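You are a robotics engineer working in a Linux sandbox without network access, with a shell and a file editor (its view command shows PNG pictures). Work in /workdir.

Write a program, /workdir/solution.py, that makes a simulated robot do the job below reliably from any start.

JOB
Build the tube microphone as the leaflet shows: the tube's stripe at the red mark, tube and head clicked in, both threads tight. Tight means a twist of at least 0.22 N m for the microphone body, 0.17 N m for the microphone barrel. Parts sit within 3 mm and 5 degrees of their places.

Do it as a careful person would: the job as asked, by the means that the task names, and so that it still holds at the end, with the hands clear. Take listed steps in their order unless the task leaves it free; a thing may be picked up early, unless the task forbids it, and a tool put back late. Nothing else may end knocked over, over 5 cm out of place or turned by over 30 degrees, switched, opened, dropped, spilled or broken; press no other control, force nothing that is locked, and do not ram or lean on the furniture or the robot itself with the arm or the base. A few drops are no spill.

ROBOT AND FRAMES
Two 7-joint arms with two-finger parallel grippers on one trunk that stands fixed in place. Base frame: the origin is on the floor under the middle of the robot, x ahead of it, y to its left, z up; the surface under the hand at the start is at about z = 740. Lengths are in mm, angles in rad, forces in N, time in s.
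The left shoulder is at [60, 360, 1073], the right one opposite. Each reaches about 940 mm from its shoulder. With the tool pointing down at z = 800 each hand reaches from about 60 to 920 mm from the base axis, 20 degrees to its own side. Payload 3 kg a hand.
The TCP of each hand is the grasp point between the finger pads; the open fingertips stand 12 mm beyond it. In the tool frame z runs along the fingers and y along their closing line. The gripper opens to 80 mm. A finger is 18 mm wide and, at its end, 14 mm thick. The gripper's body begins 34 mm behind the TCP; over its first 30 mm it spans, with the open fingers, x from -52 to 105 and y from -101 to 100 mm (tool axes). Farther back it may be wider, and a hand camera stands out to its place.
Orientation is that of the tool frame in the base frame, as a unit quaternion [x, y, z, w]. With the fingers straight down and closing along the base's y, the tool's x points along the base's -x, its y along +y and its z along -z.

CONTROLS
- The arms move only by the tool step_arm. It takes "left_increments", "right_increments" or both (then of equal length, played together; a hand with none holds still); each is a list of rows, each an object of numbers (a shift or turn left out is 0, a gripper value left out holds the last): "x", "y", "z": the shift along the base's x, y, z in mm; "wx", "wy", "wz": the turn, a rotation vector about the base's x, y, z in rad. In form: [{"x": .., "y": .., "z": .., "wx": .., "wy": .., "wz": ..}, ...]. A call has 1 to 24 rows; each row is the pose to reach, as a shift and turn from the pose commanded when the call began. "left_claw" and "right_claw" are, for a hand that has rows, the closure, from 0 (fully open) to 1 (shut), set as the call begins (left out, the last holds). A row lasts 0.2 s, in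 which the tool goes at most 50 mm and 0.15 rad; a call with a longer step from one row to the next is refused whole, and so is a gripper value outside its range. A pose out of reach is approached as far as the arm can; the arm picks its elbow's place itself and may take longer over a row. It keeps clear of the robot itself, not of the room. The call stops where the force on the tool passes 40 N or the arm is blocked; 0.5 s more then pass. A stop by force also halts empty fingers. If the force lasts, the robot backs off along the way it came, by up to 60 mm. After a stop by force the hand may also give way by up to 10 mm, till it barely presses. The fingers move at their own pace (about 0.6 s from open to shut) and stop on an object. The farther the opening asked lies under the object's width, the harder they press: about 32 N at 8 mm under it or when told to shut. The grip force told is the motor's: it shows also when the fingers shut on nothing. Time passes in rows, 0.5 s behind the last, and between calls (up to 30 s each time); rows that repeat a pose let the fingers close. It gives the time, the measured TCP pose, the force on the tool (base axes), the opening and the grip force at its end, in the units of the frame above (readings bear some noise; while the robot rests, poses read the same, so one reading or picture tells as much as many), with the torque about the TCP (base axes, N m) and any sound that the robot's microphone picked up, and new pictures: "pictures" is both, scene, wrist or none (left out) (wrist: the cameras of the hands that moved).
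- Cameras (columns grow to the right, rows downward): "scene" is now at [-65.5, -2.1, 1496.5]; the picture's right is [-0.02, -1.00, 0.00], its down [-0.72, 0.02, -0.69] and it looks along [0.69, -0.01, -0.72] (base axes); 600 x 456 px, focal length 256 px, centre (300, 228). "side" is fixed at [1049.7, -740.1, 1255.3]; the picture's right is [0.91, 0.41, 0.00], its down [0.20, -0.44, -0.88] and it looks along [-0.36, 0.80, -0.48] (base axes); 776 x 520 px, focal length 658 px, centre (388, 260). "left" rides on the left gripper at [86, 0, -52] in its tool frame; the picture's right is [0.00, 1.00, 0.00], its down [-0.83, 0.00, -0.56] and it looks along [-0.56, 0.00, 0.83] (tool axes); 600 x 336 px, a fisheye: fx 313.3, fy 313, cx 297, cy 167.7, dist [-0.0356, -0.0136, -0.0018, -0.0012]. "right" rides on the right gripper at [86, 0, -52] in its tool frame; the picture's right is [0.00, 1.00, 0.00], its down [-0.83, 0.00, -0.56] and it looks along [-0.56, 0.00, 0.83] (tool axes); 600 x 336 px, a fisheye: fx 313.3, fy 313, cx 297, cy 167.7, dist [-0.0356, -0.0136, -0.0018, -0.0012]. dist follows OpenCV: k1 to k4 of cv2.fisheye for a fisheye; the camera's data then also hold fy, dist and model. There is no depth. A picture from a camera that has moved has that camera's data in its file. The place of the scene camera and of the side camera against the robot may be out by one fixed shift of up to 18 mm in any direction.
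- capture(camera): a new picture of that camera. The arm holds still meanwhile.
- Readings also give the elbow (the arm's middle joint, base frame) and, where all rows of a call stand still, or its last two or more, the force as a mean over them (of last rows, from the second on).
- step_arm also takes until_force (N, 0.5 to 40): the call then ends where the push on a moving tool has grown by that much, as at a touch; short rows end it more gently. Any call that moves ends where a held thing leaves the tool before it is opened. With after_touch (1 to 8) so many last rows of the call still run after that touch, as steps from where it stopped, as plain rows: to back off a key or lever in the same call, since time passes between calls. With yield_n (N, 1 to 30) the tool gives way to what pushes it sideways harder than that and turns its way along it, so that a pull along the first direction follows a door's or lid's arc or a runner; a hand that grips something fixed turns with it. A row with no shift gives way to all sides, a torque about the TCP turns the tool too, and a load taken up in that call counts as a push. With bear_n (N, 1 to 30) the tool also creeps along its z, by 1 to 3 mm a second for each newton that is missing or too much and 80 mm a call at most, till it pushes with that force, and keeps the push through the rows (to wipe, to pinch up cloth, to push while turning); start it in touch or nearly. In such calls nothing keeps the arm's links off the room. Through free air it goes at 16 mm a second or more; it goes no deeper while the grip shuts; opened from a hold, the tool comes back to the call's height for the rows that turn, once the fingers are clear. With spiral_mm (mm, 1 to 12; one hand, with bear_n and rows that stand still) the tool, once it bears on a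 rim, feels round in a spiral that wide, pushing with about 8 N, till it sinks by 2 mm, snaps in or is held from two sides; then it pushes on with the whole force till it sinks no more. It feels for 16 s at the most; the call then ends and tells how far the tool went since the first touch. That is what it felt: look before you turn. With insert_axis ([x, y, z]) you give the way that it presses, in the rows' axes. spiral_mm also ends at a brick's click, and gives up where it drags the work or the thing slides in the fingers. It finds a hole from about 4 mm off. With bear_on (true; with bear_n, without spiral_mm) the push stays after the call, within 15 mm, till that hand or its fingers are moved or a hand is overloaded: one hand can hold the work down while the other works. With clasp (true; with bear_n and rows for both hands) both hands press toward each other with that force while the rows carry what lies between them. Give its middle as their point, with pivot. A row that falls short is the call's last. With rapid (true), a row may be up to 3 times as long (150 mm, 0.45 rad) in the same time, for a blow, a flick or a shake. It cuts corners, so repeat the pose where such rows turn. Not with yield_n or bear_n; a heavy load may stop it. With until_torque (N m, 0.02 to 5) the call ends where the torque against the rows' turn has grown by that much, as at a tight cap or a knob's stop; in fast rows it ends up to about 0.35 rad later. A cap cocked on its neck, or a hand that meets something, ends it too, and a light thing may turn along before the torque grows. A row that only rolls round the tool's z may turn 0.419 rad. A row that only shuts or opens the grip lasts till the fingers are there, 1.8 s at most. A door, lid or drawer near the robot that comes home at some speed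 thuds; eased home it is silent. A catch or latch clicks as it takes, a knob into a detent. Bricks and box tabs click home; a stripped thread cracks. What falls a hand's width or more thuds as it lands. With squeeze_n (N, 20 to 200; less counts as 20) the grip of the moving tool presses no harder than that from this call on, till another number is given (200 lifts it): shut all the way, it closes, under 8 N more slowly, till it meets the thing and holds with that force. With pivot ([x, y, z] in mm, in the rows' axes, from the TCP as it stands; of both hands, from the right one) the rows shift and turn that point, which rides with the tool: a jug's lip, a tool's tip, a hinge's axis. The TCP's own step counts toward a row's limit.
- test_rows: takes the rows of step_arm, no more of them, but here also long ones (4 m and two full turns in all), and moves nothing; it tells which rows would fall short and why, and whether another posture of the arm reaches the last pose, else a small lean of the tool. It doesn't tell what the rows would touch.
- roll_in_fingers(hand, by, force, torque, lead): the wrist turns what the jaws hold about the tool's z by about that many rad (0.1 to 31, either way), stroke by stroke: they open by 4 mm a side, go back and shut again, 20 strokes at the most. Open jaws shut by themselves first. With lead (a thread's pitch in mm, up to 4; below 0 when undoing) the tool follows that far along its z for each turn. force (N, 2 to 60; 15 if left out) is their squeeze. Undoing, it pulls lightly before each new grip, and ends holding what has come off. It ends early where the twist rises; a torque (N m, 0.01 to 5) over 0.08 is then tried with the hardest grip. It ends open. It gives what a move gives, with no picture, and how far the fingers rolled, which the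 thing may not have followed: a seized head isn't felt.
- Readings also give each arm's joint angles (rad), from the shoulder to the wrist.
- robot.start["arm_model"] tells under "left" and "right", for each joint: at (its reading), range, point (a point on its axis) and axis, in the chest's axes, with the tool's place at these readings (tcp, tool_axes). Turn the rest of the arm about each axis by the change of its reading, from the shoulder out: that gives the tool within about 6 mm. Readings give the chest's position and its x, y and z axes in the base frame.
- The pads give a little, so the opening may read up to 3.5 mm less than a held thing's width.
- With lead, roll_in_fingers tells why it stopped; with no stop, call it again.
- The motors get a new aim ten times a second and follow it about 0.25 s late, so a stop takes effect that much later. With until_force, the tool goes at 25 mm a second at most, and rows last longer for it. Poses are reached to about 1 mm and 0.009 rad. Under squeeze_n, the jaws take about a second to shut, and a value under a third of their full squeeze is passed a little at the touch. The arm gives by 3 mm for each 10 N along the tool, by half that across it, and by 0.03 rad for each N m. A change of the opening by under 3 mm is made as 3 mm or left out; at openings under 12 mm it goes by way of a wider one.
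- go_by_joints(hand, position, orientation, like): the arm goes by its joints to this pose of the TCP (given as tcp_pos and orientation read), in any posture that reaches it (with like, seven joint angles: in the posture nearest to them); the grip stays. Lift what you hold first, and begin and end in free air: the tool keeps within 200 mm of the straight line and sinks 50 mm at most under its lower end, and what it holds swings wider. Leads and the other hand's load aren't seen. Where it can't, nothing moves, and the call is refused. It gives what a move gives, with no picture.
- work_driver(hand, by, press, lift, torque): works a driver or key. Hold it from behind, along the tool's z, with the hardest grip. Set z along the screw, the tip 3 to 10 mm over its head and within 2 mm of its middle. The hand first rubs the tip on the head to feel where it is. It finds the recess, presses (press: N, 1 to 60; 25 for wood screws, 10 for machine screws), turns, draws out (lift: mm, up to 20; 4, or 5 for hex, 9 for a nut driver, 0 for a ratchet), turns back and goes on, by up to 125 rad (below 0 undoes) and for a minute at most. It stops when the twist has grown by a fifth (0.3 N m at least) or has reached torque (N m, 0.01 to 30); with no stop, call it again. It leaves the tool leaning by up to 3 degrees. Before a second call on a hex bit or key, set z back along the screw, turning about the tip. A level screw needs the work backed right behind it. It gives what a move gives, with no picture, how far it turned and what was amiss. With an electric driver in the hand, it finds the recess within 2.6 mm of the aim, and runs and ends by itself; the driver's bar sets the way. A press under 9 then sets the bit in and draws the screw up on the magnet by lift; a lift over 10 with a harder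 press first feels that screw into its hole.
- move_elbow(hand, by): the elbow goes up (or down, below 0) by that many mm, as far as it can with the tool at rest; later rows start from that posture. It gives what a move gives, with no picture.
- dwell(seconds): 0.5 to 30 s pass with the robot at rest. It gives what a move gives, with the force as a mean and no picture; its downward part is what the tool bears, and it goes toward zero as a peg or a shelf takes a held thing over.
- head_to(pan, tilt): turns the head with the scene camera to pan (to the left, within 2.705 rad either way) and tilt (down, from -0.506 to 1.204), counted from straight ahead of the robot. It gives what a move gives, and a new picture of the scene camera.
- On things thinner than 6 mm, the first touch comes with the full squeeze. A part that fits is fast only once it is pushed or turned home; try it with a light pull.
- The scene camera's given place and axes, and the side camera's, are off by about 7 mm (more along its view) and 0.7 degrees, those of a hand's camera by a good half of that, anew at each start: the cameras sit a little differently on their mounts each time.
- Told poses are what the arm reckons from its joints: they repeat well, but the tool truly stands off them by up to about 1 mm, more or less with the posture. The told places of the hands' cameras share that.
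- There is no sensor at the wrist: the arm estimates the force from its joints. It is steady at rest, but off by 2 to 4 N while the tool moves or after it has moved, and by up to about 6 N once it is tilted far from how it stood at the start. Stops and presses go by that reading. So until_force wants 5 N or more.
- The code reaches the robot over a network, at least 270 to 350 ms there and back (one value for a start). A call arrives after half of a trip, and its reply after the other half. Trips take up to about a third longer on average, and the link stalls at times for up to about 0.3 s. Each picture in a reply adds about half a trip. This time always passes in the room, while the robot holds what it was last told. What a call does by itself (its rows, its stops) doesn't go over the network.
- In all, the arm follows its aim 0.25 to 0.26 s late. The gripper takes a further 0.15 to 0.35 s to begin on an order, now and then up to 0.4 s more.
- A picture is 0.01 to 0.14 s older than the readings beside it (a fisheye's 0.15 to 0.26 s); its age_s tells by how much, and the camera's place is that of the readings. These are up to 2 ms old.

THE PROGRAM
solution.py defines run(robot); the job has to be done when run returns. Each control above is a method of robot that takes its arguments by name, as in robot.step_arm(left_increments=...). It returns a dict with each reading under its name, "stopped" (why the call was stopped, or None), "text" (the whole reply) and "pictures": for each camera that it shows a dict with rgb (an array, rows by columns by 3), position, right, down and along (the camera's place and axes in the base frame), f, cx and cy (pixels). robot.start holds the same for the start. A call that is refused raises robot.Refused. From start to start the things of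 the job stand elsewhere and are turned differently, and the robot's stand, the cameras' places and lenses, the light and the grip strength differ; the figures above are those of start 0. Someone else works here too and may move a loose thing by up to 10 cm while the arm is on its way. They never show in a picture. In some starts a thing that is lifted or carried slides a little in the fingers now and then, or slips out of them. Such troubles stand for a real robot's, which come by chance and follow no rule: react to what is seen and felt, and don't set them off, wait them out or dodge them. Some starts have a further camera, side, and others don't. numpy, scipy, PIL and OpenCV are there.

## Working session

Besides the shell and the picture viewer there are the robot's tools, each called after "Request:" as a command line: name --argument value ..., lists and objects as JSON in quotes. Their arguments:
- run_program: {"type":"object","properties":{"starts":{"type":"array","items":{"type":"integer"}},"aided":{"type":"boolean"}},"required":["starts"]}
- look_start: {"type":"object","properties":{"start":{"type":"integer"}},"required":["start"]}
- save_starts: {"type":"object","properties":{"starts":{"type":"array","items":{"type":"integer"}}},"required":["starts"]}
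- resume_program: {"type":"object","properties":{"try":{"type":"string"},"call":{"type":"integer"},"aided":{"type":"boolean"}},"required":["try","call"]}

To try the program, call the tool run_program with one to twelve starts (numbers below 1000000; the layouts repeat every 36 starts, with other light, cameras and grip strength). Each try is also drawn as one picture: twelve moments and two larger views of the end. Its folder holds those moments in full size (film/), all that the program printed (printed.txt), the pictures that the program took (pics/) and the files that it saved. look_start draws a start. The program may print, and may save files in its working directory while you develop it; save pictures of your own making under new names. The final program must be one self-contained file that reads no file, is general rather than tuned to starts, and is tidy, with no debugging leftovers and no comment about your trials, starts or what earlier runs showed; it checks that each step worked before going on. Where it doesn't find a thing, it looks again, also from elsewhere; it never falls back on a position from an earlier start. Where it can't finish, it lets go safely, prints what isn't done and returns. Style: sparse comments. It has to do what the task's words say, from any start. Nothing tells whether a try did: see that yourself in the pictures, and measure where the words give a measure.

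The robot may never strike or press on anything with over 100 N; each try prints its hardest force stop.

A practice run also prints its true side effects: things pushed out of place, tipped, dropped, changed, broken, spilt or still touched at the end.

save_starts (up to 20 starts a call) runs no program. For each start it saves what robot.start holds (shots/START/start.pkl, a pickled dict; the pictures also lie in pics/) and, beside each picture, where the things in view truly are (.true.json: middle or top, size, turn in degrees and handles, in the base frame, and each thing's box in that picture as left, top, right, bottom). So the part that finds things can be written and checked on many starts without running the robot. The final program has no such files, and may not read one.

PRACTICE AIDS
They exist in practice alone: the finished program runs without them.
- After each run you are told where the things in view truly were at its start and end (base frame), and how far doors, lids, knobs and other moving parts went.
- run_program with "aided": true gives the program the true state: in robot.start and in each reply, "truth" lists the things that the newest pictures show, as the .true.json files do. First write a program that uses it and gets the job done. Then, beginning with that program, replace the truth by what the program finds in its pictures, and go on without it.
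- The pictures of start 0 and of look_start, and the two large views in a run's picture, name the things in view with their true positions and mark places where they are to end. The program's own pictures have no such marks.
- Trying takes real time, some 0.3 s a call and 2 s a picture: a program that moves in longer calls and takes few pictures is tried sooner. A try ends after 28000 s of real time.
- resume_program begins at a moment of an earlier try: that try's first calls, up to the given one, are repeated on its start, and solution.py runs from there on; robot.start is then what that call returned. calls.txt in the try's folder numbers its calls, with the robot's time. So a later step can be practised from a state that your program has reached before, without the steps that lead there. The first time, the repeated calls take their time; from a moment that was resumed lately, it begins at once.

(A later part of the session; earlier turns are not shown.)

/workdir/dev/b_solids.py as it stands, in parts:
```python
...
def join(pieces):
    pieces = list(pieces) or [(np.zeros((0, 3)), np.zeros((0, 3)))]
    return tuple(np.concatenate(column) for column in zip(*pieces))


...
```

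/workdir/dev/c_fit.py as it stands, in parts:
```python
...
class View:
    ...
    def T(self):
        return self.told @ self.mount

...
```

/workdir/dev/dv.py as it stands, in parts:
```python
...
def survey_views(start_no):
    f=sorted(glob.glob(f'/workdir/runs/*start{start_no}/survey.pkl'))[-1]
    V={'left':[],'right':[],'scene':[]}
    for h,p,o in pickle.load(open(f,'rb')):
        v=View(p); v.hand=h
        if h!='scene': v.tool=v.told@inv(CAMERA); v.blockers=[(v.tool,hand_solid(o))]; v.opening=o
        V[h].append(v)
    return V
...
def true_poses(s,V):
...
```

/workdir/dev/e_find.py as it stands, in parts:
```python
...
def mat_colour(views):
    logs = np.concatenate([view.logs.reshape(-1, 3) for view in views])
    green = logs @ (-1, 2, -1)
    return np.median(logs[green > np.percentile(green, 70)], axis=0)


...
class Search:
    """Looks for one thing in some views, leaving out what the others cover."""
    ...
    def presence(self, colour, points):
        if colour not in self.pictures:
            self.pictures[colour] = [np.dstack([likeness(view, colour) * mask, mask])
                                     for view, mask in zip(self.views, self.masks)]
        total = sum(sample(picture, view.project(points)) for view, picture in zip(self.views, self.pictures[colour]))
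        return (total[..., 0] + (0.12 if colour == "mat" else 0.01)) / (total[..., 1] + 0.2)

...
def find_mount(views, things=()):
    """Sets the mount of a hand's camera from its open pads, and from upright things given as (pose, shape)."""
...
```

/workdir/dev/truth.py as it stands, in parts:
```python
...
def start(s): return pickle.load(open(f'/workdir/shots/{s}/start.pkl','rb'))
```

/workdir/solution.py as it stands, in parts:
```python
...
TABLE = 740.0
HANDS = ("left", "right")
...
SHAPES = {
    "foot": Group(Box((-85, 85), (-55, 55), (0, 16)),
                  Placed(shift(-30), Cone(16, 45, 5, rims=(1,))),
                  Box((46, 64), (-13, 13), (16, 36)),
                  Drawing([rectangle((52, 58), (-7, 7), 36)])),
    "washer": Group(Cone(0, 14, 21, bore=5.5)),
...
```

```bash
cd /workdir/dev; cat g_rig.py h_scout.py i_hands.py
```

```text
# ---------------------------------------------------------------- planning and moving

TRUNK = Box((-300, 150), (-460, 460), (0, 1150))
SELF = (ARM_BALLS[:, 0] == 4) & (ARM_BALLS[:, 3] < -50)


class Rig:
    """The robot with what it knows of the table."""

    def __init__(self, robot):
        self.robot, self.reading = robot, dict(robot.start)
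        self.arms = {hand: Arm(hand, robot.start) for hand in HANDS}
        self.mounts = {hand: np.eye(4) for hand in HANDS}
        self.bias = {hand: np.zeros(3) for hand in HANDS}
        self.at = {hand: self.told(hand) for hand in HANDS}
        self.casts = dict.fromkeys(HANDS)
        self.things, self.fences = {}, []
        self.held = {}  # hand: (part, its pose in the tool frame)
        self.sounds = ""

    def call(self, control, **arguments):
        try:
            reply = getattr(self.robot, control)(**arguments)
        except self.robot.Refused as refusal:
            raise Trouble(f"{control} was refused: {refusal}") from None
        self.reading.update(reply)
        return reply

    def told(self, hand):
        axes = Rotation.from_quat(self.reading[f"{hand}_orientation"]).as_matrix()
        return pose(self.reading[f"{hand}_tcp_pos"] + self.bias[hand], axes)

    def joints(self, hand):
        return np.array(self.reading[f"{hand}_joint angles"])

    def opening(self, hand):
        return self.reading[f"{hand}_grip_width"]

    def look(self, hand):
        view = View(self.call("capture", camera=hand)["pictures"][hand], self.mounts[hand])
        self.at[hand] = view.tool = view.told @ inv(CAMERA)
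        self.bias[hand] = view.tool[:3, 3] - self.reading[f"{hand}_tcp_pos"]
        view.opening, view.cast = self.opening(hand), self.casts[hand]
        view.blockers = [(view.tool, hand_solid(view.opening))]
        return view

    def clearance(self, hand, Q, opening, load=None, floor=TABLE, skip=(), partner=None):
        """Least distance of the arm, the hand and its load from everything else, for each posture."""
        in_hand = hand_balls(opening)
        n, palm, fingers = np.cumsum([len(ARM_BALLS), len(PALM_BALLS), 2 * len(FINGER)])
        if load:
            name, grip = load
            in_hand = np.vstack([in_hand, np.c_[put(grip, BULK[name][:, :3]), BULK[name][:, 3]]])
        centres, radii = self.arms[hand].balls(Q, in_hand)
        radii[n:palm] += 2
        room = centres[..., 2] - radii - floor
        room[:, palm:] += 1
        room[:, fingers:] += 10

        other, things = OTHER[hand], dict(self.things)
        if other in self.held and other not in skip:
            things[self.held[other][0]] = self.at[other] @ self.held[other][1]
        for name, T in things.items():
            if name not in skip:
                near = np.linalg.norm(centres - T[:3, 3], axis=-1) - radii < EXTENT[name] + 30
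                found = SHAPES[name].distance(put(inv(T), centres[near])) - SLACK.get(name, 0)
                room[near] = np.minimum(room[near], found - np.broadcast_to(radii, near.shape)[near])
        for box in self.fences:
            room = np.minimum(room, box.distance(centres) - radii)

        if other not in skip:
            others, sizes = self.arms[other].balls(self.joints(other) if partner is None else partner, OUTER_BALLS)
            for centre, size in zip(others[0], sizes):
                if (abs(centre - centres[:, :n]).max(-1) < 330).any():
                    room = np.minimum(room, np.linalg.norm(centres - centre, axis=-1) - radii - size)
        room[:, 9:] = np.minimum(room[:, 9:], TRUNK.distance(centres[:, 9:]) - radii[9:])
        for k in np.flatnonzero(SELF):
            own = np.linalg.norm(centres[:, n:] - centres[:, k, None], axis=-1) - radii[n:] - radii[k]
            room[:, n:] = np.minimum(room[:, n:], own)
        return room.min(1)

    def plan(self, hand, paths, opening, load=None, **options):
        """Rates straight-line paths of the tool, and gives the best posture to begin each in."""
        arm, paths = self.arms[hand], np.array(paths)
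        first, index = arm.postures(paths[:, 0])
        Q, ease, room = first, np.full(len(first), 0.4), np.full(len(first), 20.0)
        for k in range(paths.shape[1]):
            if len(Q):
                Q, reached = arm.solve(paths[index, k], Q, 8)
                ease = np.minimum(ease, arm.ease(Q))
                keep = reached & (ease > 0.06)
                if keep.any():
                    room[keep] = np.minimum(room[keep], self.clearance(hand, Q[keep], opening, load, **options))
                keep &= room > 0
                first, index, Q, ease, room = (a[keep] for a in (first, index, Q, ease, room))
        merit = (np.sqrt(ease / 0.4) + np.sqrt(room / 20) - 0.1 * abs(first[:, 4])
                 - 0.03 * abs(first - self.joints(hand)).max(1))
        scores, postures = np.full(len(paths), -np.inf), np.zeros((len(paths), 7))
        order = np.argsort(merit)
        scores[index[order]], postures[index[order]] = merit[order], first[order]
        return scores, postures

    def lifts(self, hand, q):
        """Postures higher and higher over q, drawn in where the arm would be stretched."""
        arm = self.arms[hand]
        chain = [q]
        for _ in range(8):
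            T = arm.tool(chain[-1])
            inward = unit((arm.shoulder - T[:3, 3]) * (1, 1, 0))
            goals = np.array([moved(T, 50 * Z + draw * inward) for draw in (0, 20, 45)])
            Q, reached = arm.solve(goals, [chain[-1]] * 3, 10)
            good = np.flatnonzero(reached & (arm.ease(Q) > 0.03))
            if T[2, 3] > 1130 or not len(good):
                break
            chain.append(Q[good[0]])
        return chain

    def route(self, hand, goal):
        """Postures that lead to the goal clear of everything, as low as may be."""
        arm, here = self.arms[hand], self.joints(hand)
        room = lambda Q: self.clearance(hand, Q, self.opening(hand), self.held.get(hand), TABLE + 40)
        free = lambda a, b, least: room(line(a, b, 0.03)).min() > least
        ends = np.minimum(room([here, goal]) - 2, 15)
        ups, downs = ([q for q in self.lifts(hand, end) if free(end, q, least)]
                      for end, least in zip((here, goal), ends))
        pairs = sorted(((a, b) for a in ups for b in downs),
                       key=lambda pair: sum(arm.tool(q)[2, 3] for q in pair) + max(arm.tool(q)[2, 3] for q in pair))
        for a, b in pairs:
            if free(a, b, min(room([a, b]).min() - 2, 15)):
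                return [a, b, goal]
        random = np.random.default_rng(0)
        for _ in range(150):
            a, b = ups[-1], downs[-1]
            via = np.clip((a + b) / 2 + random.normal(0, 0.5, 7), arm.low + 0.1, arm.high - 0.1)
            least = min(room([a, b]).min() - 2, 15)
            if room(via)[0] > 20 and free(a, via, least) and free(via, b, least):
                return [a, via, b, goal]
        raise Trouble(f"no clear way for the {hand} arm")

    def travel(self, hand, goal):
        arm = self.arms[hand]
        for stop in self.route(hand, goal):
            if abs(stop - self.joints(hand)).max() < 0.01:
                continue
            hops = int(np.ceil((abs(stop - self.joints(hand)) / ([0.9] * 6 + [2.5])).max()))
            for q in np.linspace(self.joints(hand), stop, hops + 1)[1:]:
                T = arm.tool(q)
                reply = self.call("go_by_joints", hand=hand, position=T[:3, 3].tolist(), like=q.tolist(),
                                  orientation=Rotation.from_matrix(T[:3, :3]).as_quat().tolist())
                self.at[hand] = self.told(hand)
                if reply["stopped"]:
                    raise Trouble(reply["stopped"])

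    def go(self, hand, paths, costs=0.0, **options):
        """Travels to the beginning of the best of these paths, and tells which it is."""
        scores, postures = self.plan(hand, paths, self.opening(hand), self.held.get(hand), **options)
        best = np.argmax(scores - costs)
        if scores[best] == -np.inf:
            raise Trouble(f"the {hand} arm can't get there")
        self.travel(hand, postures[best])
        return best

    def glide(self, hand, goal, speed=120, rest=0, **options):
        """Moves the tool in a straight line. A stop is trouble unless the call asks for one."""
        here = self.at[hand]
        way = np.r_[goal[:3, 3] - here[:3, 3], rotvec(goal[:3, :3] @ here[:3, :3].T)]
        count = max(np.linalg.norm(way[:3]) / (0.2 * speed), np.linalg.norm(way[3:]) / 0.12, 1)
        count = min(int(np.ceil(count)), 24 - rest)
        rows = [dict(zip(("x", "y", "z", "wx", "wy", "wz"), (way * min(1, (k + 1) / count)).tolist()))
                for k in range(count + rest)]
        if "claw" in options:
            options[f"{hand}_claw"] = float(np.clip(options.pop("claw"), 0, 1))
        reply = self.call("step_arm", **{f"{hand}_increments": rows}, **options)
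        felt = {"until_force", "until_torque", "bear_n", "yield_n"} & set(options)
        on_course = not reply["stopped"] and not felt and gap(self.told(hand), goal) < 3
        self.at[hand] = goal if on_course else self.told(hand)
        if not on_course and not felt:
            raise Trouble(reply["stopped"] or f"the {hand} arm fell short")
        return reply

    def jaws(self, hand, opening, **options):
        return self.glide(hand, self.at[hand], rest=2, claw=1 - opening / 80, **options)

    def park(self, hand):
        side = self.arms[hand].side
        spot = shift(400, 520 * side, 1130)
        if gap(self.at[hand], spot) > 20:
            self.go(hand, [[spot @ spin(Z, side * yaw) @ DOWN] for yaw in (0.4, -1.2, -2.4)])


# ---------------------------------------------------------------- keeping track of the things

def aim(eye, target, right):
    """The tool pose that puts the hand's camera at the eye, looking at the target."""
    z = unit(np.subtract(target, eye))
    x = unit(right - z * (right @ z))
    return pose(eye, np.c_[x, np.cross(z, x), z]) @ inv(CAMERA)


def rolled_like(T, model):
    """The pose turned about its own z to lie nearest to the model."""
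    twist = T[:3, :3].T @ model[:3, :3]
    return T @ spin(Z, np.arctan2(twist[1, 0] - twist[0, 1], twist[0, 0] + twist[1, 1]))


class Scout(Rig):
    def known(self, *but):
        return [(T, SHAPES[name]) for name, T in self.things.items() if name not in but]

    def overview(self):
        """Pictures of the whole table from both hands, taken high above it."""
        views = {}
        for hand in HANDS:
            self.park(OTHER[hand])
            self.jaws(hand, 80)
            views[hand] = []
            for x, y in ((430, 340), (430, 40), (730, 40), (730, 340)):
                eye = np.array([x, y * self.arms[hand].side, 1160.0])
                near = x < 600
                self.go(hand, [[aim(eye, (520 if near else 720, 0.94 * eye[1], TABLE), Y if near else -Y)]])
                views[hand].append(self.look(hand))
        return views

    def survey(self):
        for hand in HANDS:
            self.glide(hand, moved(self.at[hand], max(1110 - self.at[hand][2, 3], 0) * Z))
        by_hand = self.overview()
        for hand, views in by_hand.items():
            self.casts[hand], self.mounts[hand] = mat_colour(views), find_mount(views)
            for view in views:
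                view.cast = self.casts[hand]
        views = by_hand["left"] + by_hand["right"]
        for name in ("leaflet", "rack", "foot", "ring", "barrel", "body", "tube", "head", "washer"):
            self.things[name], quality = Search(name, views, self.known()).best()
            if name == "rack":
                self.things["shield"] = self.things["rack"] @ shift(-62, 0, 2)
        for hand, views in by_hand.items():
            upright = [(self.things[name], SHAPES[name]) for name in ("foot", "rack", "ring", "body", "washer")]
            self.mounts[hand] = find_mount(views, upright)

    def spot(self, name, views, radius=40):
        """Looks for a part on the table near its last place. Tells whether it is there."""
        search, last = Search(name, views, self.known(name)), self.things[name]
        T, quality = max(search.settle(last), search.best(last[:2, 3] - radius, last[:2, 3] + radius),
                         key=lambda result: result[1])
        if quality > 0.25:
            self.things[name] = T
        return quality > 0.25


# ---------------------------------------------------------------- taking and passing parts

# Height of the grasp point on a part, and the width there: from its top end, and from its side.
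END_GRIP = {"foot": (20, 10), "washer": (13, 43), "body": (20, 52), "tube": (38, 27), "ring": (13, 39),
            "barrel": (76, 52), "head": (1, 50), "shield": (212, 10)}
SIDE_GRIP = {"tube": (8, 33), "barrel": (26, 52), "head": (-32, 23)}
PLAY = 16
YAWS = np.linspace(0, 2 * np.pi, 24, endpoint=False)
Grasp = namedtuple("Grasp", "pose width cost")
Choice = namedtuple("Choice", "hand grasp opening posture")


def grasp(height, yaw=0.0, lean=0.0):
    """A tool pose in a part's frame. It leans about the closing line; -pi/2 puts the camera by the lower end."""
    return spin(Z, yaw) @ shift(z=height) @ DOWN @ spin(Y, lean)


def backed(T, *distances):
    return [T @ shift(z=-distance) for distance in distances]


def end_grasps(name, leans=(0, 0.15, 0.3, 0.45)):
    height, width = END_GRIP[name]
    base, yaws = STUD if name == "foot" else np.eye(4), YAWS[6::12] if name == "shield" else YAWS
    return [Grasp(base @ grasp(height + min(8 * abs(lean), 3) * (height < 15), yaw, lean), width, 1.5 * abs(lean))
            for yaw in yaws for lean in {*leans, *np.negative(leans)}]


def side_grasps(name):
    height, width = SIDE_GRIP[name]
    return [Grasp(grasp(height, yaw, -np.pi / 2 - lean), width, abs(lean) + 2 * abs(np.sin(yaw)))
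            for yaw in YAWS for lean in (0, -0.15, 0.15, 0.3, 0.5)]


def any_grasps(name, T):
    """Grasps that will do to bring a part to a better place."""
    leans = np.arange(-0.75, 0.76, 0.25)
    over = lambda height, yaws, rolls, width: [
        Grasp(inv(T) @ shift(*put(T, height * Z)) @ grasp(0, yaw, lean) @ spin(X, roll), width, abs(lean) + 2 * abs(roll))
        for yaw in yaws for lean in leans for roll in rolls]
    if name == "head":
        return over(0, YAWS, (-0.25, 0, 0.25), 50)
    if T[2, 2] > 0.9:
        return end_grasps(name, leans)
    spans = {"tube": ((8, 33), (28, 27), (40, 27)), "barrel": ((20, 52), (50, 52), (72, 52)), "body": ((13, 52),)}[name]
    grasps = [Grasp(grasp(height, yaw, flip * np.pi / 2 + lean) @ shift(z=-3), width, abs(lean) + 2 * abs(np.sin(yaw)))
              for height, width in spans for yaw in YAWS for flip in (-1, 1) for lean in leans]
    if name == "tube":
        grasps += over(22, bearing(T[:, 2]) + np.array([-0.5, 0.5]) * np.pi, (0,), 71)
    return grasps


class Hands(Scout):
    def choose(self, name, grasps, play=PLAY):
        """The hand that can best take a part, with its best grasp, or None."""
        T, options = self.things[name], []
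        for width in {g.width for g in grasps}:
            closed, opening = hand_balls(width + 4), min(width + play, 80)
            fit_for = [g for g in grasps if g.width == width and (T @ g.pose)[2, 2] < -0.6
                       and (SHAPES[name].distance(put(g.pose, closed[:, :3])) > closed[:, 3]).all()]
            for hand in HANDS if fit_for else ():
                paths = [backed(T @ g.pose, 80, 40, 15, 0) for g in fit_for]
                scores, postures = self.plan(hand, paths, opening, skip=(OTHER[hand], name))
                options += [(score - g.cost, Choice(hand, g, opening, q))
                            for score, g, q in zip(scores, fit_for, postures) if score > -np.inf]
        return max(options, key=lambda option: option[0])[1] if options else None

    def shut_on(self, hand, name, width):
        self.jaws(hand, max(width - (4 if name == "ring" else 12), 0))
        if abs(self.opening(hand) - width + 1.5) > 4:
            raise Trouble(f"the fingers missed the {name}")

    def pick(self, name, hand, grasps, width):
        self.park(OTHER[hand])
        self.jaws(hand, width + PLAY)
        before = self.things[name]
        G = grasps[self.go(hand, [backed(before @ G, 80, 40, 15, 0) for G, _ in grasps], [c for _, c in grasps], skip=(name,))][0]
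        if not self.sight(hand, name):
            raise Trouble(f"the {name} isn't where it was")
        T = rolled_like(self.things[name], before) if name in ROUND else self.things[name]
        if gap(T, before) > 8 or np.linalg.norm(rotvec(T[:3, :3].T @ before[:3, :3])) > 0.2:
            raise Trouble(f"the {name} lies otherwise than it did")
        self.glide(hand, T @ G @ shift(z=-70))
        self.glide(hand, T @ G @ shift(z=-30))
        self.glide(hand, T @ G, 25, until_force=12)
        if gap(self.at[hand], T @ G) > 4:
            raise Trouble(f"the fingers met something on their way to the {name}")
        self.shut_on(hand, name, width)
        self.held[hand] = name, inv(self.told(hand)) @ T
        del self.things[name]

    def sight(self, hand, name):
        view = self.look(hand)
        if name == "shield":
            self.things[name], share = fit(SHAPES[name], self.things[name], [view], (4, 4, 0.1, 0.003, 0.003, 0.02),
                                           others=self.known(name, "rack"))
            return share > 0.3
        return self.spot(name, [view])

    def raise_load(self, hand, by=30):
        self.glide(hand, moved(self.at[hand], by * Z), 60)

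    def check_load(self, hand, view=None):
        """Finds how the part now sits in the fingers."""
        name, grip = self.held[hand]
        view = view or self.look(hand)
        T, share = fit(SHAPES[name], view.tool @ grip, [view], (2, 0.3, 2, 0.003, 0.04, 0.003), view.tool[:3, :3])
        self.held[hand] = name, inv(view.tool) @ T
        return share

    def hand_over(self, giver):
        """Passes a part held from its side to the other hand, which takes it by its top end."""
        taker = OTHER[giver]
        self.check_load(giver)
        name, grip = self.held[giver]
        height, width = END_GRIP[name]
        held_at = lambda grip: rolled_like(grip, inv(grasp(0, 0, -np.pi / 2))) @ grasp(height, np.pi)
        side = self.arms[taker].side
        sites = np.array([shift(x, y, z) @ spin(Z, yaw - side * np.pi / 2) @ grasp(0, 0, -np.pi / 4)
                          for x in range(450, 751, 60) for y in range(-200, 201, 100) for z in (845, 885, 940)
                          for yaw in (-0.5, 0, 0.5)])
        offers = sites @ inv(held_at(grip))
        giving, first = self.plan(giver, [backed(T, 0, 50, 100) for T in offers], 60, (name, grip), skip=(taker,))
        sites, offers, giving, first = (a[giving > -np.inf] for a in (sites, offers, giving, first))
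        if not len(sites):
            raise Trouble(f"there is no room to pass the {name}")
        taking, _ = self.plan(taker, [backed(T, 80, 40, 0) for T in sites], width + PLAY, skip=(giver,))
        merit = giving + taking - (sites[:, 2, 3] - TABLE) / 150
        for k in np.argsort(-merit)[:12]:
            if self.plan(taker, [backed(sites[k], 80, 40, 0)], width + PLAY, partner=first[k], skip=(name,))[0][0] > -np.inf:
                break
        else:
            raise Trouble(f"there is no room to pass the {name}")
        self.travel(giver, first[k])
        self.jaws(taker, width + PLAY)
        self.check_load(giver)
        goal = self.at[giver] @ held_at(self.held[giver][1])
        self.go(taker, [backed(goal, 80, 40, 0)])
        view = self.look(taker)
        T, share = fit(SHAPES[name], self.at[giver] @ self.held[giver][1], [view], (2, 2, 1.5, 0.003, 0.02, 0.003), goal[:3, :3],
                       [(self.at[giver], hand_solid(self.opening(giver)))])
        goal = self.at[giver] @ held_at(inv(self.at[giver]) @ T)
        self.glide(taker, goal @ shift(z=-70))
        self.glide(taker, goal @ shift(z=-30))
        self.glide(taker, goal, 25, until_force=10)
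        if gap(self.at[taker], goal) > 4:
            raise Trouble(f"the fingers met something on their way to the {name}")
        self.shut_on(taker, name, width)
        self.held[taker] = name, inv(self.told(taker)) @ T
        del self.held[giver]
        self.jaws(giver, 80)
        self.glide(giver, self.at[giver] @ shift(z=-80))
        return taker

    def take(self, name):
        """Gets a part into a hand that holds it by its top end."""
        choice = self.choose(name, end_grasps(name), END_GRIP[name][1])
        if choice:
            self.pick(name, *choice)
            self.raise_load(choice[0])
            return choice[0]
        choice = name in SIDE_GRIP and self.choose(name, side_grasps(name), SIDE_GRIP[name][1])
        if choice:
            self.pick(name, *choice)
            self.raise_load(choice[0])
            return self.hand_over(choice[0])
        raise Trouble(f"no hand can take the {name}")
```

```bash
cd /workdir/dev; cat dv.py off.py main_survey.py main_close.py mont.py truth.py; ls ../runs ../shots/0 ../shots/0/pics; cat /tmp/det.py
```

```text
import sys,glob,pickle,json,os
sys.path.insert(0,'/workdir/dev')
from mont import *
from truth import truth,start
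for _f in sorted(glob.glob('/workdir/dev/[a-z]_*.py')): exec(compile(open(_f).read(),_f,'exec'))
np.set_printoptions(precision=2,suppress=True,linewidth=170)
def draw(v,things,s=3,box=None,gamma=0.6,others=()):
    im=(255*(v.picture['rgb'][...,::-1]/255)**gamma).astype('uint8')
    uvs=[v.project(put(T,visible_outline(v,sh,T,others)[0])) for T,sh in things]
    if box is None: x0,y0,x1,y1=0,0,*v.size
    elif isinstance(box,int):
        c=v.project(things[0][0][:3,3]) if not len(uvs[0]) else (uvs[0].min(0)+uvs[0].max(0))/2
        x0=int(np.clip(c[0]-box/2,0,v.size[0]-box)); y0=int(np.clip(c[1]-box/2,0,v.size[1]-box)); x1,y1=x0+box,y0+box
    else: x0,y0,x1,y1=box
    im=cv2.resize(im[y0:y1,x0:x1],None,fx=s,fy=s,interpolation=cv2.INTER_CUBIC)
    for uv in uvs:
        for u in uv: cv2.circle(im,tuple(int(k) for k in ((u-(x0,y0)+.5)*s-.5)*16),12,(0,255,255),-1,cv2.LINE_AA,4)
    return im
from scipy.optimize import minimize
d2r=np.radians
def survey_views(start_no):
    f=sorted(glob.glob(f'/workdir/runs/*start{start_no}/survey.pkl'))[-1]
    V={'left':[],'right':[],'scene':[]}
    for h,p,o in pickle.load(open(f,'rb')):
        v=View(p); v.hand=h
        if h!='scene': v.tool=v.told@inv(CAMERA); v.blockers=[(v.tool,hand_solid(o))]; v.opening=o
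        V[h].append(v)
    return V
def tpose(t,dyaw=0): return shift(t['centre'][0],t['centre'][1],740)@spin(Z,d2r(t['yaw']+dyaw))
def edge_score(shape,T,views,w=0.6):
    s=[]
    for v in views:
        p,n=visible_outline(v,shape,T)
        if len(p):
            uv=v.project(put(T,p)); s.append(np.sqrt(np.minimum(contrast(sample(v.logs,uv+w*n)-sample(v.logs,uv-w*n)),0.3)))
    return np.concatenate(s).mean() if s else 0
def tune(make,params,items,span=2.0,rounds=2,keys=None):
    """items: [[T,views,freedom]]"""
    params=dict(params)
    for r in range(rounds):
        for k in keys or params:
            xs=params[k]+np.linspace(-span,span,13)
            sc=np.array([np.mean([edge_score(make(**{**params,k:x}),T,vs) for T,vs,_ in items]) for x in xs])
            i=int(np.clip(sc.argmax(),1,11)); den=sc[i-1]+sc[i+1]-2*sc[i]
            params[k]=round(float(xs[i]+np.clip((sc[i-1]-sc[i+1])/(2*den-1e-12),-1,1)*(xs[1]-xs[0])),2)
        for it in items: it[0]=fit(make(**params),it[0],it[1],it[2],reaches=(4,3,2,2))[0]
        span*=0.5
    return params
def triang(obs):
    """obs: [(view,(u,v))]"""
    from scipy.optimize import least_squares
    r=least_squares(lambda p:np.concatenate([v.project(p)-uv for v,uv in obs]),obs[0][0].eye+200*obs[0][0].T[:3,2]); return r.x,abs(r.fun).max()
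NAMES={'foot':'microphone foot','washer':'shock washer','ring':'tube damper ring','body':'microphone body','tube':'microphone tube','barrel':'microphone barrel','head':'capsule head','shield':'pop shield','leaflet':'leaflet'}
FLAT=[20,20,1e-3,1e-5,1e-5,1]
def close_views(s):
    f=sorted(glob.glob(f'/workdir/runs/*start{s}/close.pkl'))[-1]; out=[]
    for n,h,p,o,t in pickle.load(open(f,'rb')):
        v=View(p); v.hand=h; v.tool=v.told@inv(CAMERA); v.blockers=[(v.tool,hand_solid(o))]; v.opening=o; v.part={b:a for a,b in NAMES.items()}[n]; v.t=t; out.append(v)
    return out
def lie(x,y,z,heading,tilt): return shift(x,y,z)@spin(Z,heading)@spin(Y,tilt)
def true_poses(s,V):
    t=full_truth(s); P={}
    for n in('foot','washer','ring','leaflet'):
        if NAMES[n] in t: P[n]=tpose(t[NAMES[n]])
    P['body']=tpose(t[NAMES['body']],-90); P['shield']=tpose(t[NAMES['shield']])@shift(z=2); P['rack']=P['shield']@shift(-62,0,-2)@spin(Z,np.pi)
    for n,mid,dy in(('tube',22,-61),('barrel',52,180),('head',-11,180)):
        k=t[NAMES[n]]; hs=[d2r(k['yaw']+dy)] if k['tilt'] in(90,96) else np.arange(0,6.28,.1)
        c=[lie(*k['centre'],h,d2r(k['tilt']))@shift(z=-mid) for h in hs]
        P[n]=max(c,key=lambda T:edge_score(SHAPES[n],T,V,1.)) if len(c)>1 else c[0]
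    return P
def full_truth(s):
    t=dict(truth(s%36))
    if glob.glob(f'/workdir/runs/*start{s}/close.pkl'):
        for k,x in pickle.load(open(sorted(glob.glob(f'/workdir/runs/*start{s}/close.pkl'))[-1],'rb'))[0][4].items(): t.setdefault(k,x)
    return t
exec(open('/workdir/dev/dv.py').read())
import time
class R:
    Refused=Exception
def world(s):
    r=R(); r.start=start(s); j=Hands(r); t=truth(s)
    for n in('foot','washer','ring','leaflet','body'):
        if NAMES[n] in t: j.things[n]=tpose(t[NAMES[n]])
    j.things['shield']=tpose(t[NAMES['shield']])@shift(z=2); j.things['rack']=j.things['shield']@shift(-62,0,-2)@spin(Z,np.pi)
    for n,mid,dy in(('tube',22,-61),('barrel',52,180),('head',-11,180)):
        k=t[NAMES[n]]; h=pickle.load(open('/workdir/dev/headings.pkl','rb')).get((s,n),d2r(k['yaw']+dy))
        j.things[n]=lie(*k['centre'],h,d2r(k['tilt']))@shift(z=-mid)
    return j
if __name__=='__main__':
  for s in range(int(sys.argv[1]),36,2):
    j=world(s); out=[]; t0=time.time()
    for n in('foot','washer','body','tube','ring','barrel','head','shield'):
        c=j.choose(n,side_grasps(n) if n in SIDE_GRIP else end_grasps(n))
        if not c and n in ROUND:
            c=j.choose(n,any_grasps(n,j.things[n])); k='fetch'
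            if not c: c=j.choose(n,any_grasps(n,j.things[n]),8); k='TIGHT'
            out.append(f"{n} {k} w{c.grasp.width} {c.grasp.cost:.2f}" if c else n+' NONE')
        elif not c: out.append(n+' NONE')
        elif n=='shield' and c.grasp.cost>0: out.append(f"{n} {c.grasp.cost:.2f}")
        if n!='foot': del j.things[n]
    if out: print(s,round(time.time()-t0),' | '.join(out),flush=True)
import pickle,time
def aim(eye, target, right):
    z = unit(np.subtract(target, eye)); x = unit(right - z * (right @ z))
    return pose(eye, np.c_[x, np.cross(z, x), z]) @ inv(CAMERA)
def run(robot):
    rig=Rig(robot); out=[]; t0=time.time()
    for h in HANDS:
        rig.glide(h,moved(rig.at[h],(1110-rig.at[h][2,3])*Z))
    for h in HANDS:
        rig.park(HANDS[h=='left']); s=rig.arms[h].side
        for (x,y),(u,v),r in [((450,340),(480,320),Y),((430,40),(470,40),Y),((720,40),(720,40),-Y),((720,340),(720,320),-Y)]:
            T=aim(np.array([x,s*y,1160.]),(u,s*v,TABLE),r)
            rig.go(h,[[T]]); v=rig.look(h)
            out.append((h,v.picture,rig.opening(h)))
    rig.park(h)
    out.append(('scene',rig.call('capture',camera='scene')['pictures']['scene'],0))
    pickle.dump(out,open('survey.pkl','wb')); print(round(time.time()-t0))
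import pickle,time
def aim(eye, target, right):
    z = unit(np.subtract(target, eye)); x = unit(right - z * (right @ z))
    return pose(eye, np.c_[x, np.cross(z, x), z]) @ inv(CAMERA)
def run(robot):
    rig=Rig(robot); out=[]; t0=time.time(); t={}
    def upd():
        for k in rig.reading['truth']: t[k['name']]=k
    upd()
    for h in HANDS:
        rig.glide(h,moved(rig.at[h],(1110-rig.at[h][2,3])*Z))
    for h in HANDS:
        rig.park(HANDS[h=='left']); s=rig.arms[h].side
        for (x,y),(u,v),r in [((430,340),(520,320),Y),((430,40),(520,40),Y),((730,40),(720,40),-Y),((730,340),(720,320),-Y)]:
            T=aim(np.array([x,s*y,1160.]),(u,s*v,TABLE),r)
            rig.go(h,[[T]]); v=rig.look(h); upd()
            out.append((h,v.picture,rig.opening(h)))
    rig.park(h)
    pickle.dump(out,open('survey.pkl','wb'))
    tp=lambda n:shift(*t[n]['centre'][:2],740)@spin(Z,np.radians(t[n]['yaw']))
    th=rig.things
    th['foot']=tp('microphone foot'); th['washer']=tp('shock washer'); th['ring']=tp('tube damper ring'); th['body']=tp('microphone body')
    th['shield']=tp('pop shield')@shift(z=2); th['rack']=th['shield']@shift(-60,0,-2)@spin(Z,np.pi); th['leaflet']=tp('leaflet')
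    for k,n in (('b1','microphone tube'),('b2','microphone barrel'),('b3','capsule head')):
        SHAPES[k]=SHAPES['blob']; EXTENT[k]=60; th[k]=shift(*t[n]['centre'][:2],745)
    rnd=np.random.default_rng(1); close=[]
    for h in HANDS:
        rig.park(HANDS[h=='left'])
        for n,dist,cnt in [('microphone foot',190,3),('microphone body',150,3),('shock washer',140,2),('tube damper ring',140,2),('microphone tube',140,4),('microphone barrel',170,4),('capsule head',140,4),('pop shield',260,4)]:
            c=np.array(t[n]['centre'])
            if n not in('microphone foot','microphone body') and (c[1]>0)!=(h=='left'): continue
            a0=rnd.uniform(0,6.3)
            for i in range(cnt):
                C=[]
                for _ in range(25):
                    az=a0+i*6.28/cnt+rnd.normal(0,.4); el=rnd.uniform(.5,1.3)
                    e=c+dist*np.array([np.cos(az)*np.cos(el),np.sin(az)*np.cos(el),np.sin(el)])
                    r=np.array([np.sin(az),-np.cos(az),0]) if n!='pop shield' else Z*rnd.choice([-1,1])
                    C.append([aim(e,c,r)])
                try: rig.go(h,C)
                except Trouble as e: print(n,e); continue
                v=rig.look(h); upd(); close.append((n,h,v.picture,rig.opening(h),dict(t)))
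    pickle.dump(close,open('close.pkl','wb'))
    print(round(time.time()-t0),len(close))
import sys,cv2,numpy as np
def mont(ims,cols,out='/tmp/a.png',labels=None):
    h=max(i.shape[0] for i in ims); w=max(i.shape[1] for i in ims)
    rows=(len(ims)+cols-1)//cols
    M=np.zeros((rows*h,cols*w,3),np.uint8)
    for k,i in enumerate(ims):
        if i.ndim==2: i=np.dstack([i]*3)
        y,x=(k//cols)*h,(k%cols)*w
        M[y:y+i.shape[0],x:x+i.shape[1]]=i
        if labels: cv2.putText(M,str(labels[k]),(x+3,y+14),0,0.5,(0,255,255),1)
    cv2.imwrite(out,M)
def crop(f,cx,cy,w,h,s):
    im=cv2.imread(f) if isinstance(f,str) else f
    im=cv2.getRectSubPix(im,(w,h),(cx,cy))
    return cv2.resize(im,None,fx=s,fy=s,interpolation=cv2.INTER_CUBIC)
import json,glob,pickle,os
def truth(s):
    T={}
    for f in glob.glob(f'/workdir/shots/{s}/pics/*.true.json'):
        for t in json.load(open(f))['things']:
            T[t['name']]=t
    return T
def start(s): return pickle.load(open(f'/workdir/shots/{s}/start.pkl','rb'))
../runs:
002_start1
004_start12
005_start12
006_start12
007_start12
008_start36
008_start37
008_start41
008_start48
009_start42
009_start43
009_start47
009_start49
009_start53
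009_start61

../shots/0:
pics
start.pkl

../shots/0/pics:
000_left.json
000_left.png
000_left.true.json
000_right.json
000_right.png
000_right.true.json
000_scene.json
000_scene.png
000_scene.true.json
000_side.json
000_side.png
000_side.true.json
exec(open('/workdir/dev/dv.py').read())
import time
for s in map(int,sys.argv[1:]):
    V=survey_views(s); views=V['left']+V['right']; P=true_poses(s,views)
    for h in HANDS:
        c=mat_colour(V[h]); find_mount(V[h])
        for v in V[h]: v.cast=c
    th={}; out=[]; t0=time.time()
    for n in RESTS:
        if n=='shield': continue
        S=Search(n,views,[(T,SHAPES[k]) for k,T in th.items()]); T,q=S.best(); th[n]=T
        if n=='rack': th['shield']=T@shift(-62,0,2)
        ax=0 if n in('foot','rack','leaflet') else 2
        e=(gap(T,P[n]),np.degrees(between(T[:3,ax],P[n][:3,ax]))) if n in P else (-1,-1)
        out.append(f"{n} {q:.2f} {e[0]:.0f}/{e[1]:.0f}"+(f' !!! {S.settle(P[n])[1]:.2f}' if e[0]>6 or e[1]>10 else ''))
    print(s,round(time.time()-t0),' | '.join(out),flush=True)
```

View /workdir/start0/pics/000_side.png

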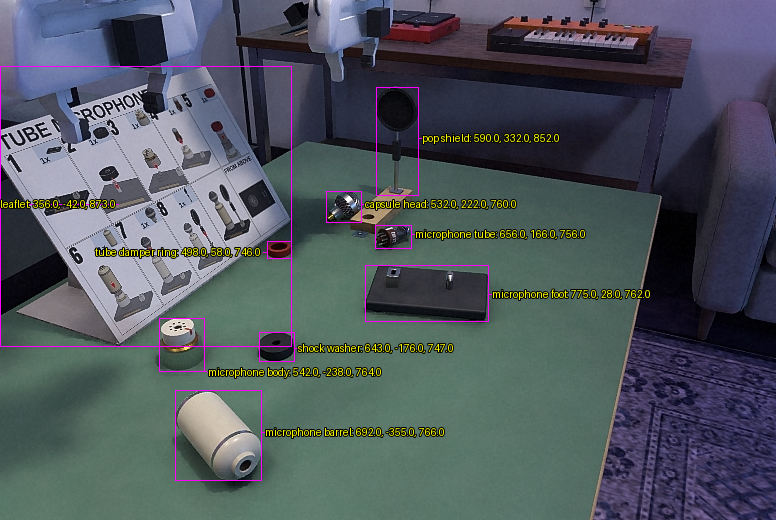

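View /workdir/start0/pics/000_scene.png

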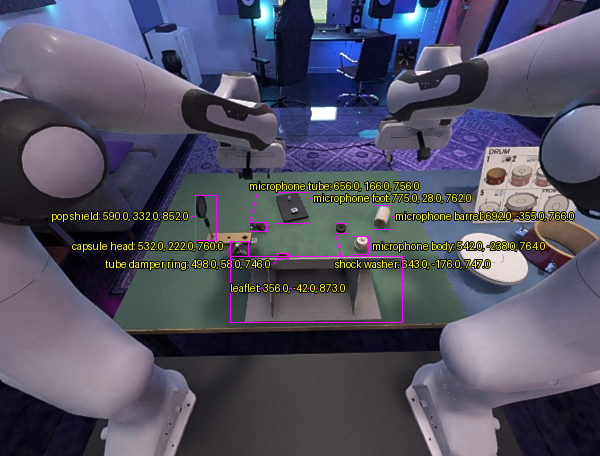

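```bash
cd /workdir; cat > /tmp/fence.py <<'E'
exec(open('/workdir/dev/dv.py').read())
for s in (36,37,41,48,42,43,47,49,53,61):
    V=survey_views(s); views=V['left']+V['right']; P=true_poses(s,views)
    for h in HANDS:
        c=mat_colour(V[h]); find_mount(V[h])
        for v in V[h]: v.cast=c
    S=Search('foot',views,[(T,SHAPES[k]) for k,T in P.items()])
    o=[]
    for side in(-1,1):
        ys=side*np.arange(400,800,20); g=np.stack(np.meshgrid(np.arange(450,900,15),ys,[TABLE],indexing='ij'),-1)[:,:,0]
        o.append(''.join(str(int(9.99*k)) for k in np.median(S.presence('mat',g),axis=0)))
    xs=np.r_[np.arange(200,400,20),np.arange(900,1200,20)]; g=np.stack(np.meshgrid(xs,np.arange(-400,400,15),[TABLE],indexing='ij'),-1)[:,:,0]
    o.append(''.join(str(int(9.99*k)) for k in np.median(S.presence('mat',g),axis=1)))
    print(s,o,P['shield'][:2,3],'ys',[round(T[1,3]) for T in P.values()])
E
python3 /tmp/fence.py; grep -h -m3 -A3 "step_arm" runs/007_start12/calls.txt | head -20; cat runs/007_start12/printed.txt | cut -c1-400 | head -30; python3 -c "
import pickle;s=pickle.load(open('/workdir/shots/0/start.pkl','rb'));print(s['arm_model']['left']['range'],s['arm_model']['right']['range'])"
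```

```text
36 ['99999950000000000011', '99999999920000000000', '5515555555999999991555555'] [590. 332.] ys [28, -176, 58, -42, -238, 332, 270, 188, -332, 231]
37 ['99999999900000000011', '99999990000000000000', '5517555555999999991555555'] [590. 282.] ys [7, -393, 207, -62, -80, 282, 220, 158, -184, 175]
41 ['99999999999900000011', '99990000000000000000', '0009999999000000111155555'] [ 710. -382.] ys [-127, -38, -149, 101, -382, -320, -307, 45, -453]
48 ['99999999960000000001', '99999930000000000000', '9999999999555555555555555'] [ 660. -332.] ys [-155, 39, -123, 23, 128, -332, -270, -146, 97, -268]
42 ['99999999999910000000', '99990000000000000000', '5119999999555555555555555'] [ 710. -382.] ys [101, 227, -139, 36, -57, -382, -320, -93, 164, -148]
43 ['92000000000000000000', '99999999999999600000', '5555555555999999992555555'] [590. 432.] ys [-41, 171, 211, 10, -182, 432, 370, 278, -243, 363]
47 ['99999999999900000000', '99990000000000000000', '5129999999555555555555555'] [ 710. -382.] ys [23, 390, -233, -75, -107, -382, -320, -169, 280, -323]
49 ['89999999999999700000', '93000000000000000000', '5999999999555775555555555'] [ 660. -432.] ys [33, -90, -14, -180, 194, -432, -370, -362, -239, -304]
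53 ['99999930000000000000', '99999999950000000000', '5555666555999999991555555'] [590. 332.] ys [-24, -27, 217, -44, -197, 332, 270, 157, -246, 254]
61 ['99999999999999500000', '95000000000000000000', '5110099999555555555555555'] [ 760. -432.] ys [45, 12, -124, 37, 113, -432, -370, -272, -86, -312]
1 1.1 s step_arm
2 2.7 s step_arm
3 6.2 s step_arm
4 7.2 s step_arm
5 7.5 s capture
6 8.0 s capture
9.8 38.9 [-0.85, 3.5, 1.83]
9.8 [0.33, -0.6, -20.39] [-0.62, -0.01, 0.13] [408.9, -187.9, 806.0]
9.8 [-1.43, -0.43, -20.0] [-0.4, -0.69, -0.1] [430.3, -59.9, 806.3]
9.8 [1.52, -0.56, -17.19] [-0.45, -0.53, 0.06] [430.3, -60.1, 776.7]
[[-2.86234, 2.86234], [-1.72788, 1.72788], [-2.86234, 2.86234], [0.10472, 3.03687], [-2.86234, 2.86234], [-0.57596, 3.12414], [-3.64774, 2.07694]] [[-2.86234, 2.86234], [-1.72788, 1.72788], [-2.86234, 2.86234], [0.10472, 3.03687], [-2.86234, 2.86234], [-0.57596, 3.12414], [-3.64774, 2.07694]]
```

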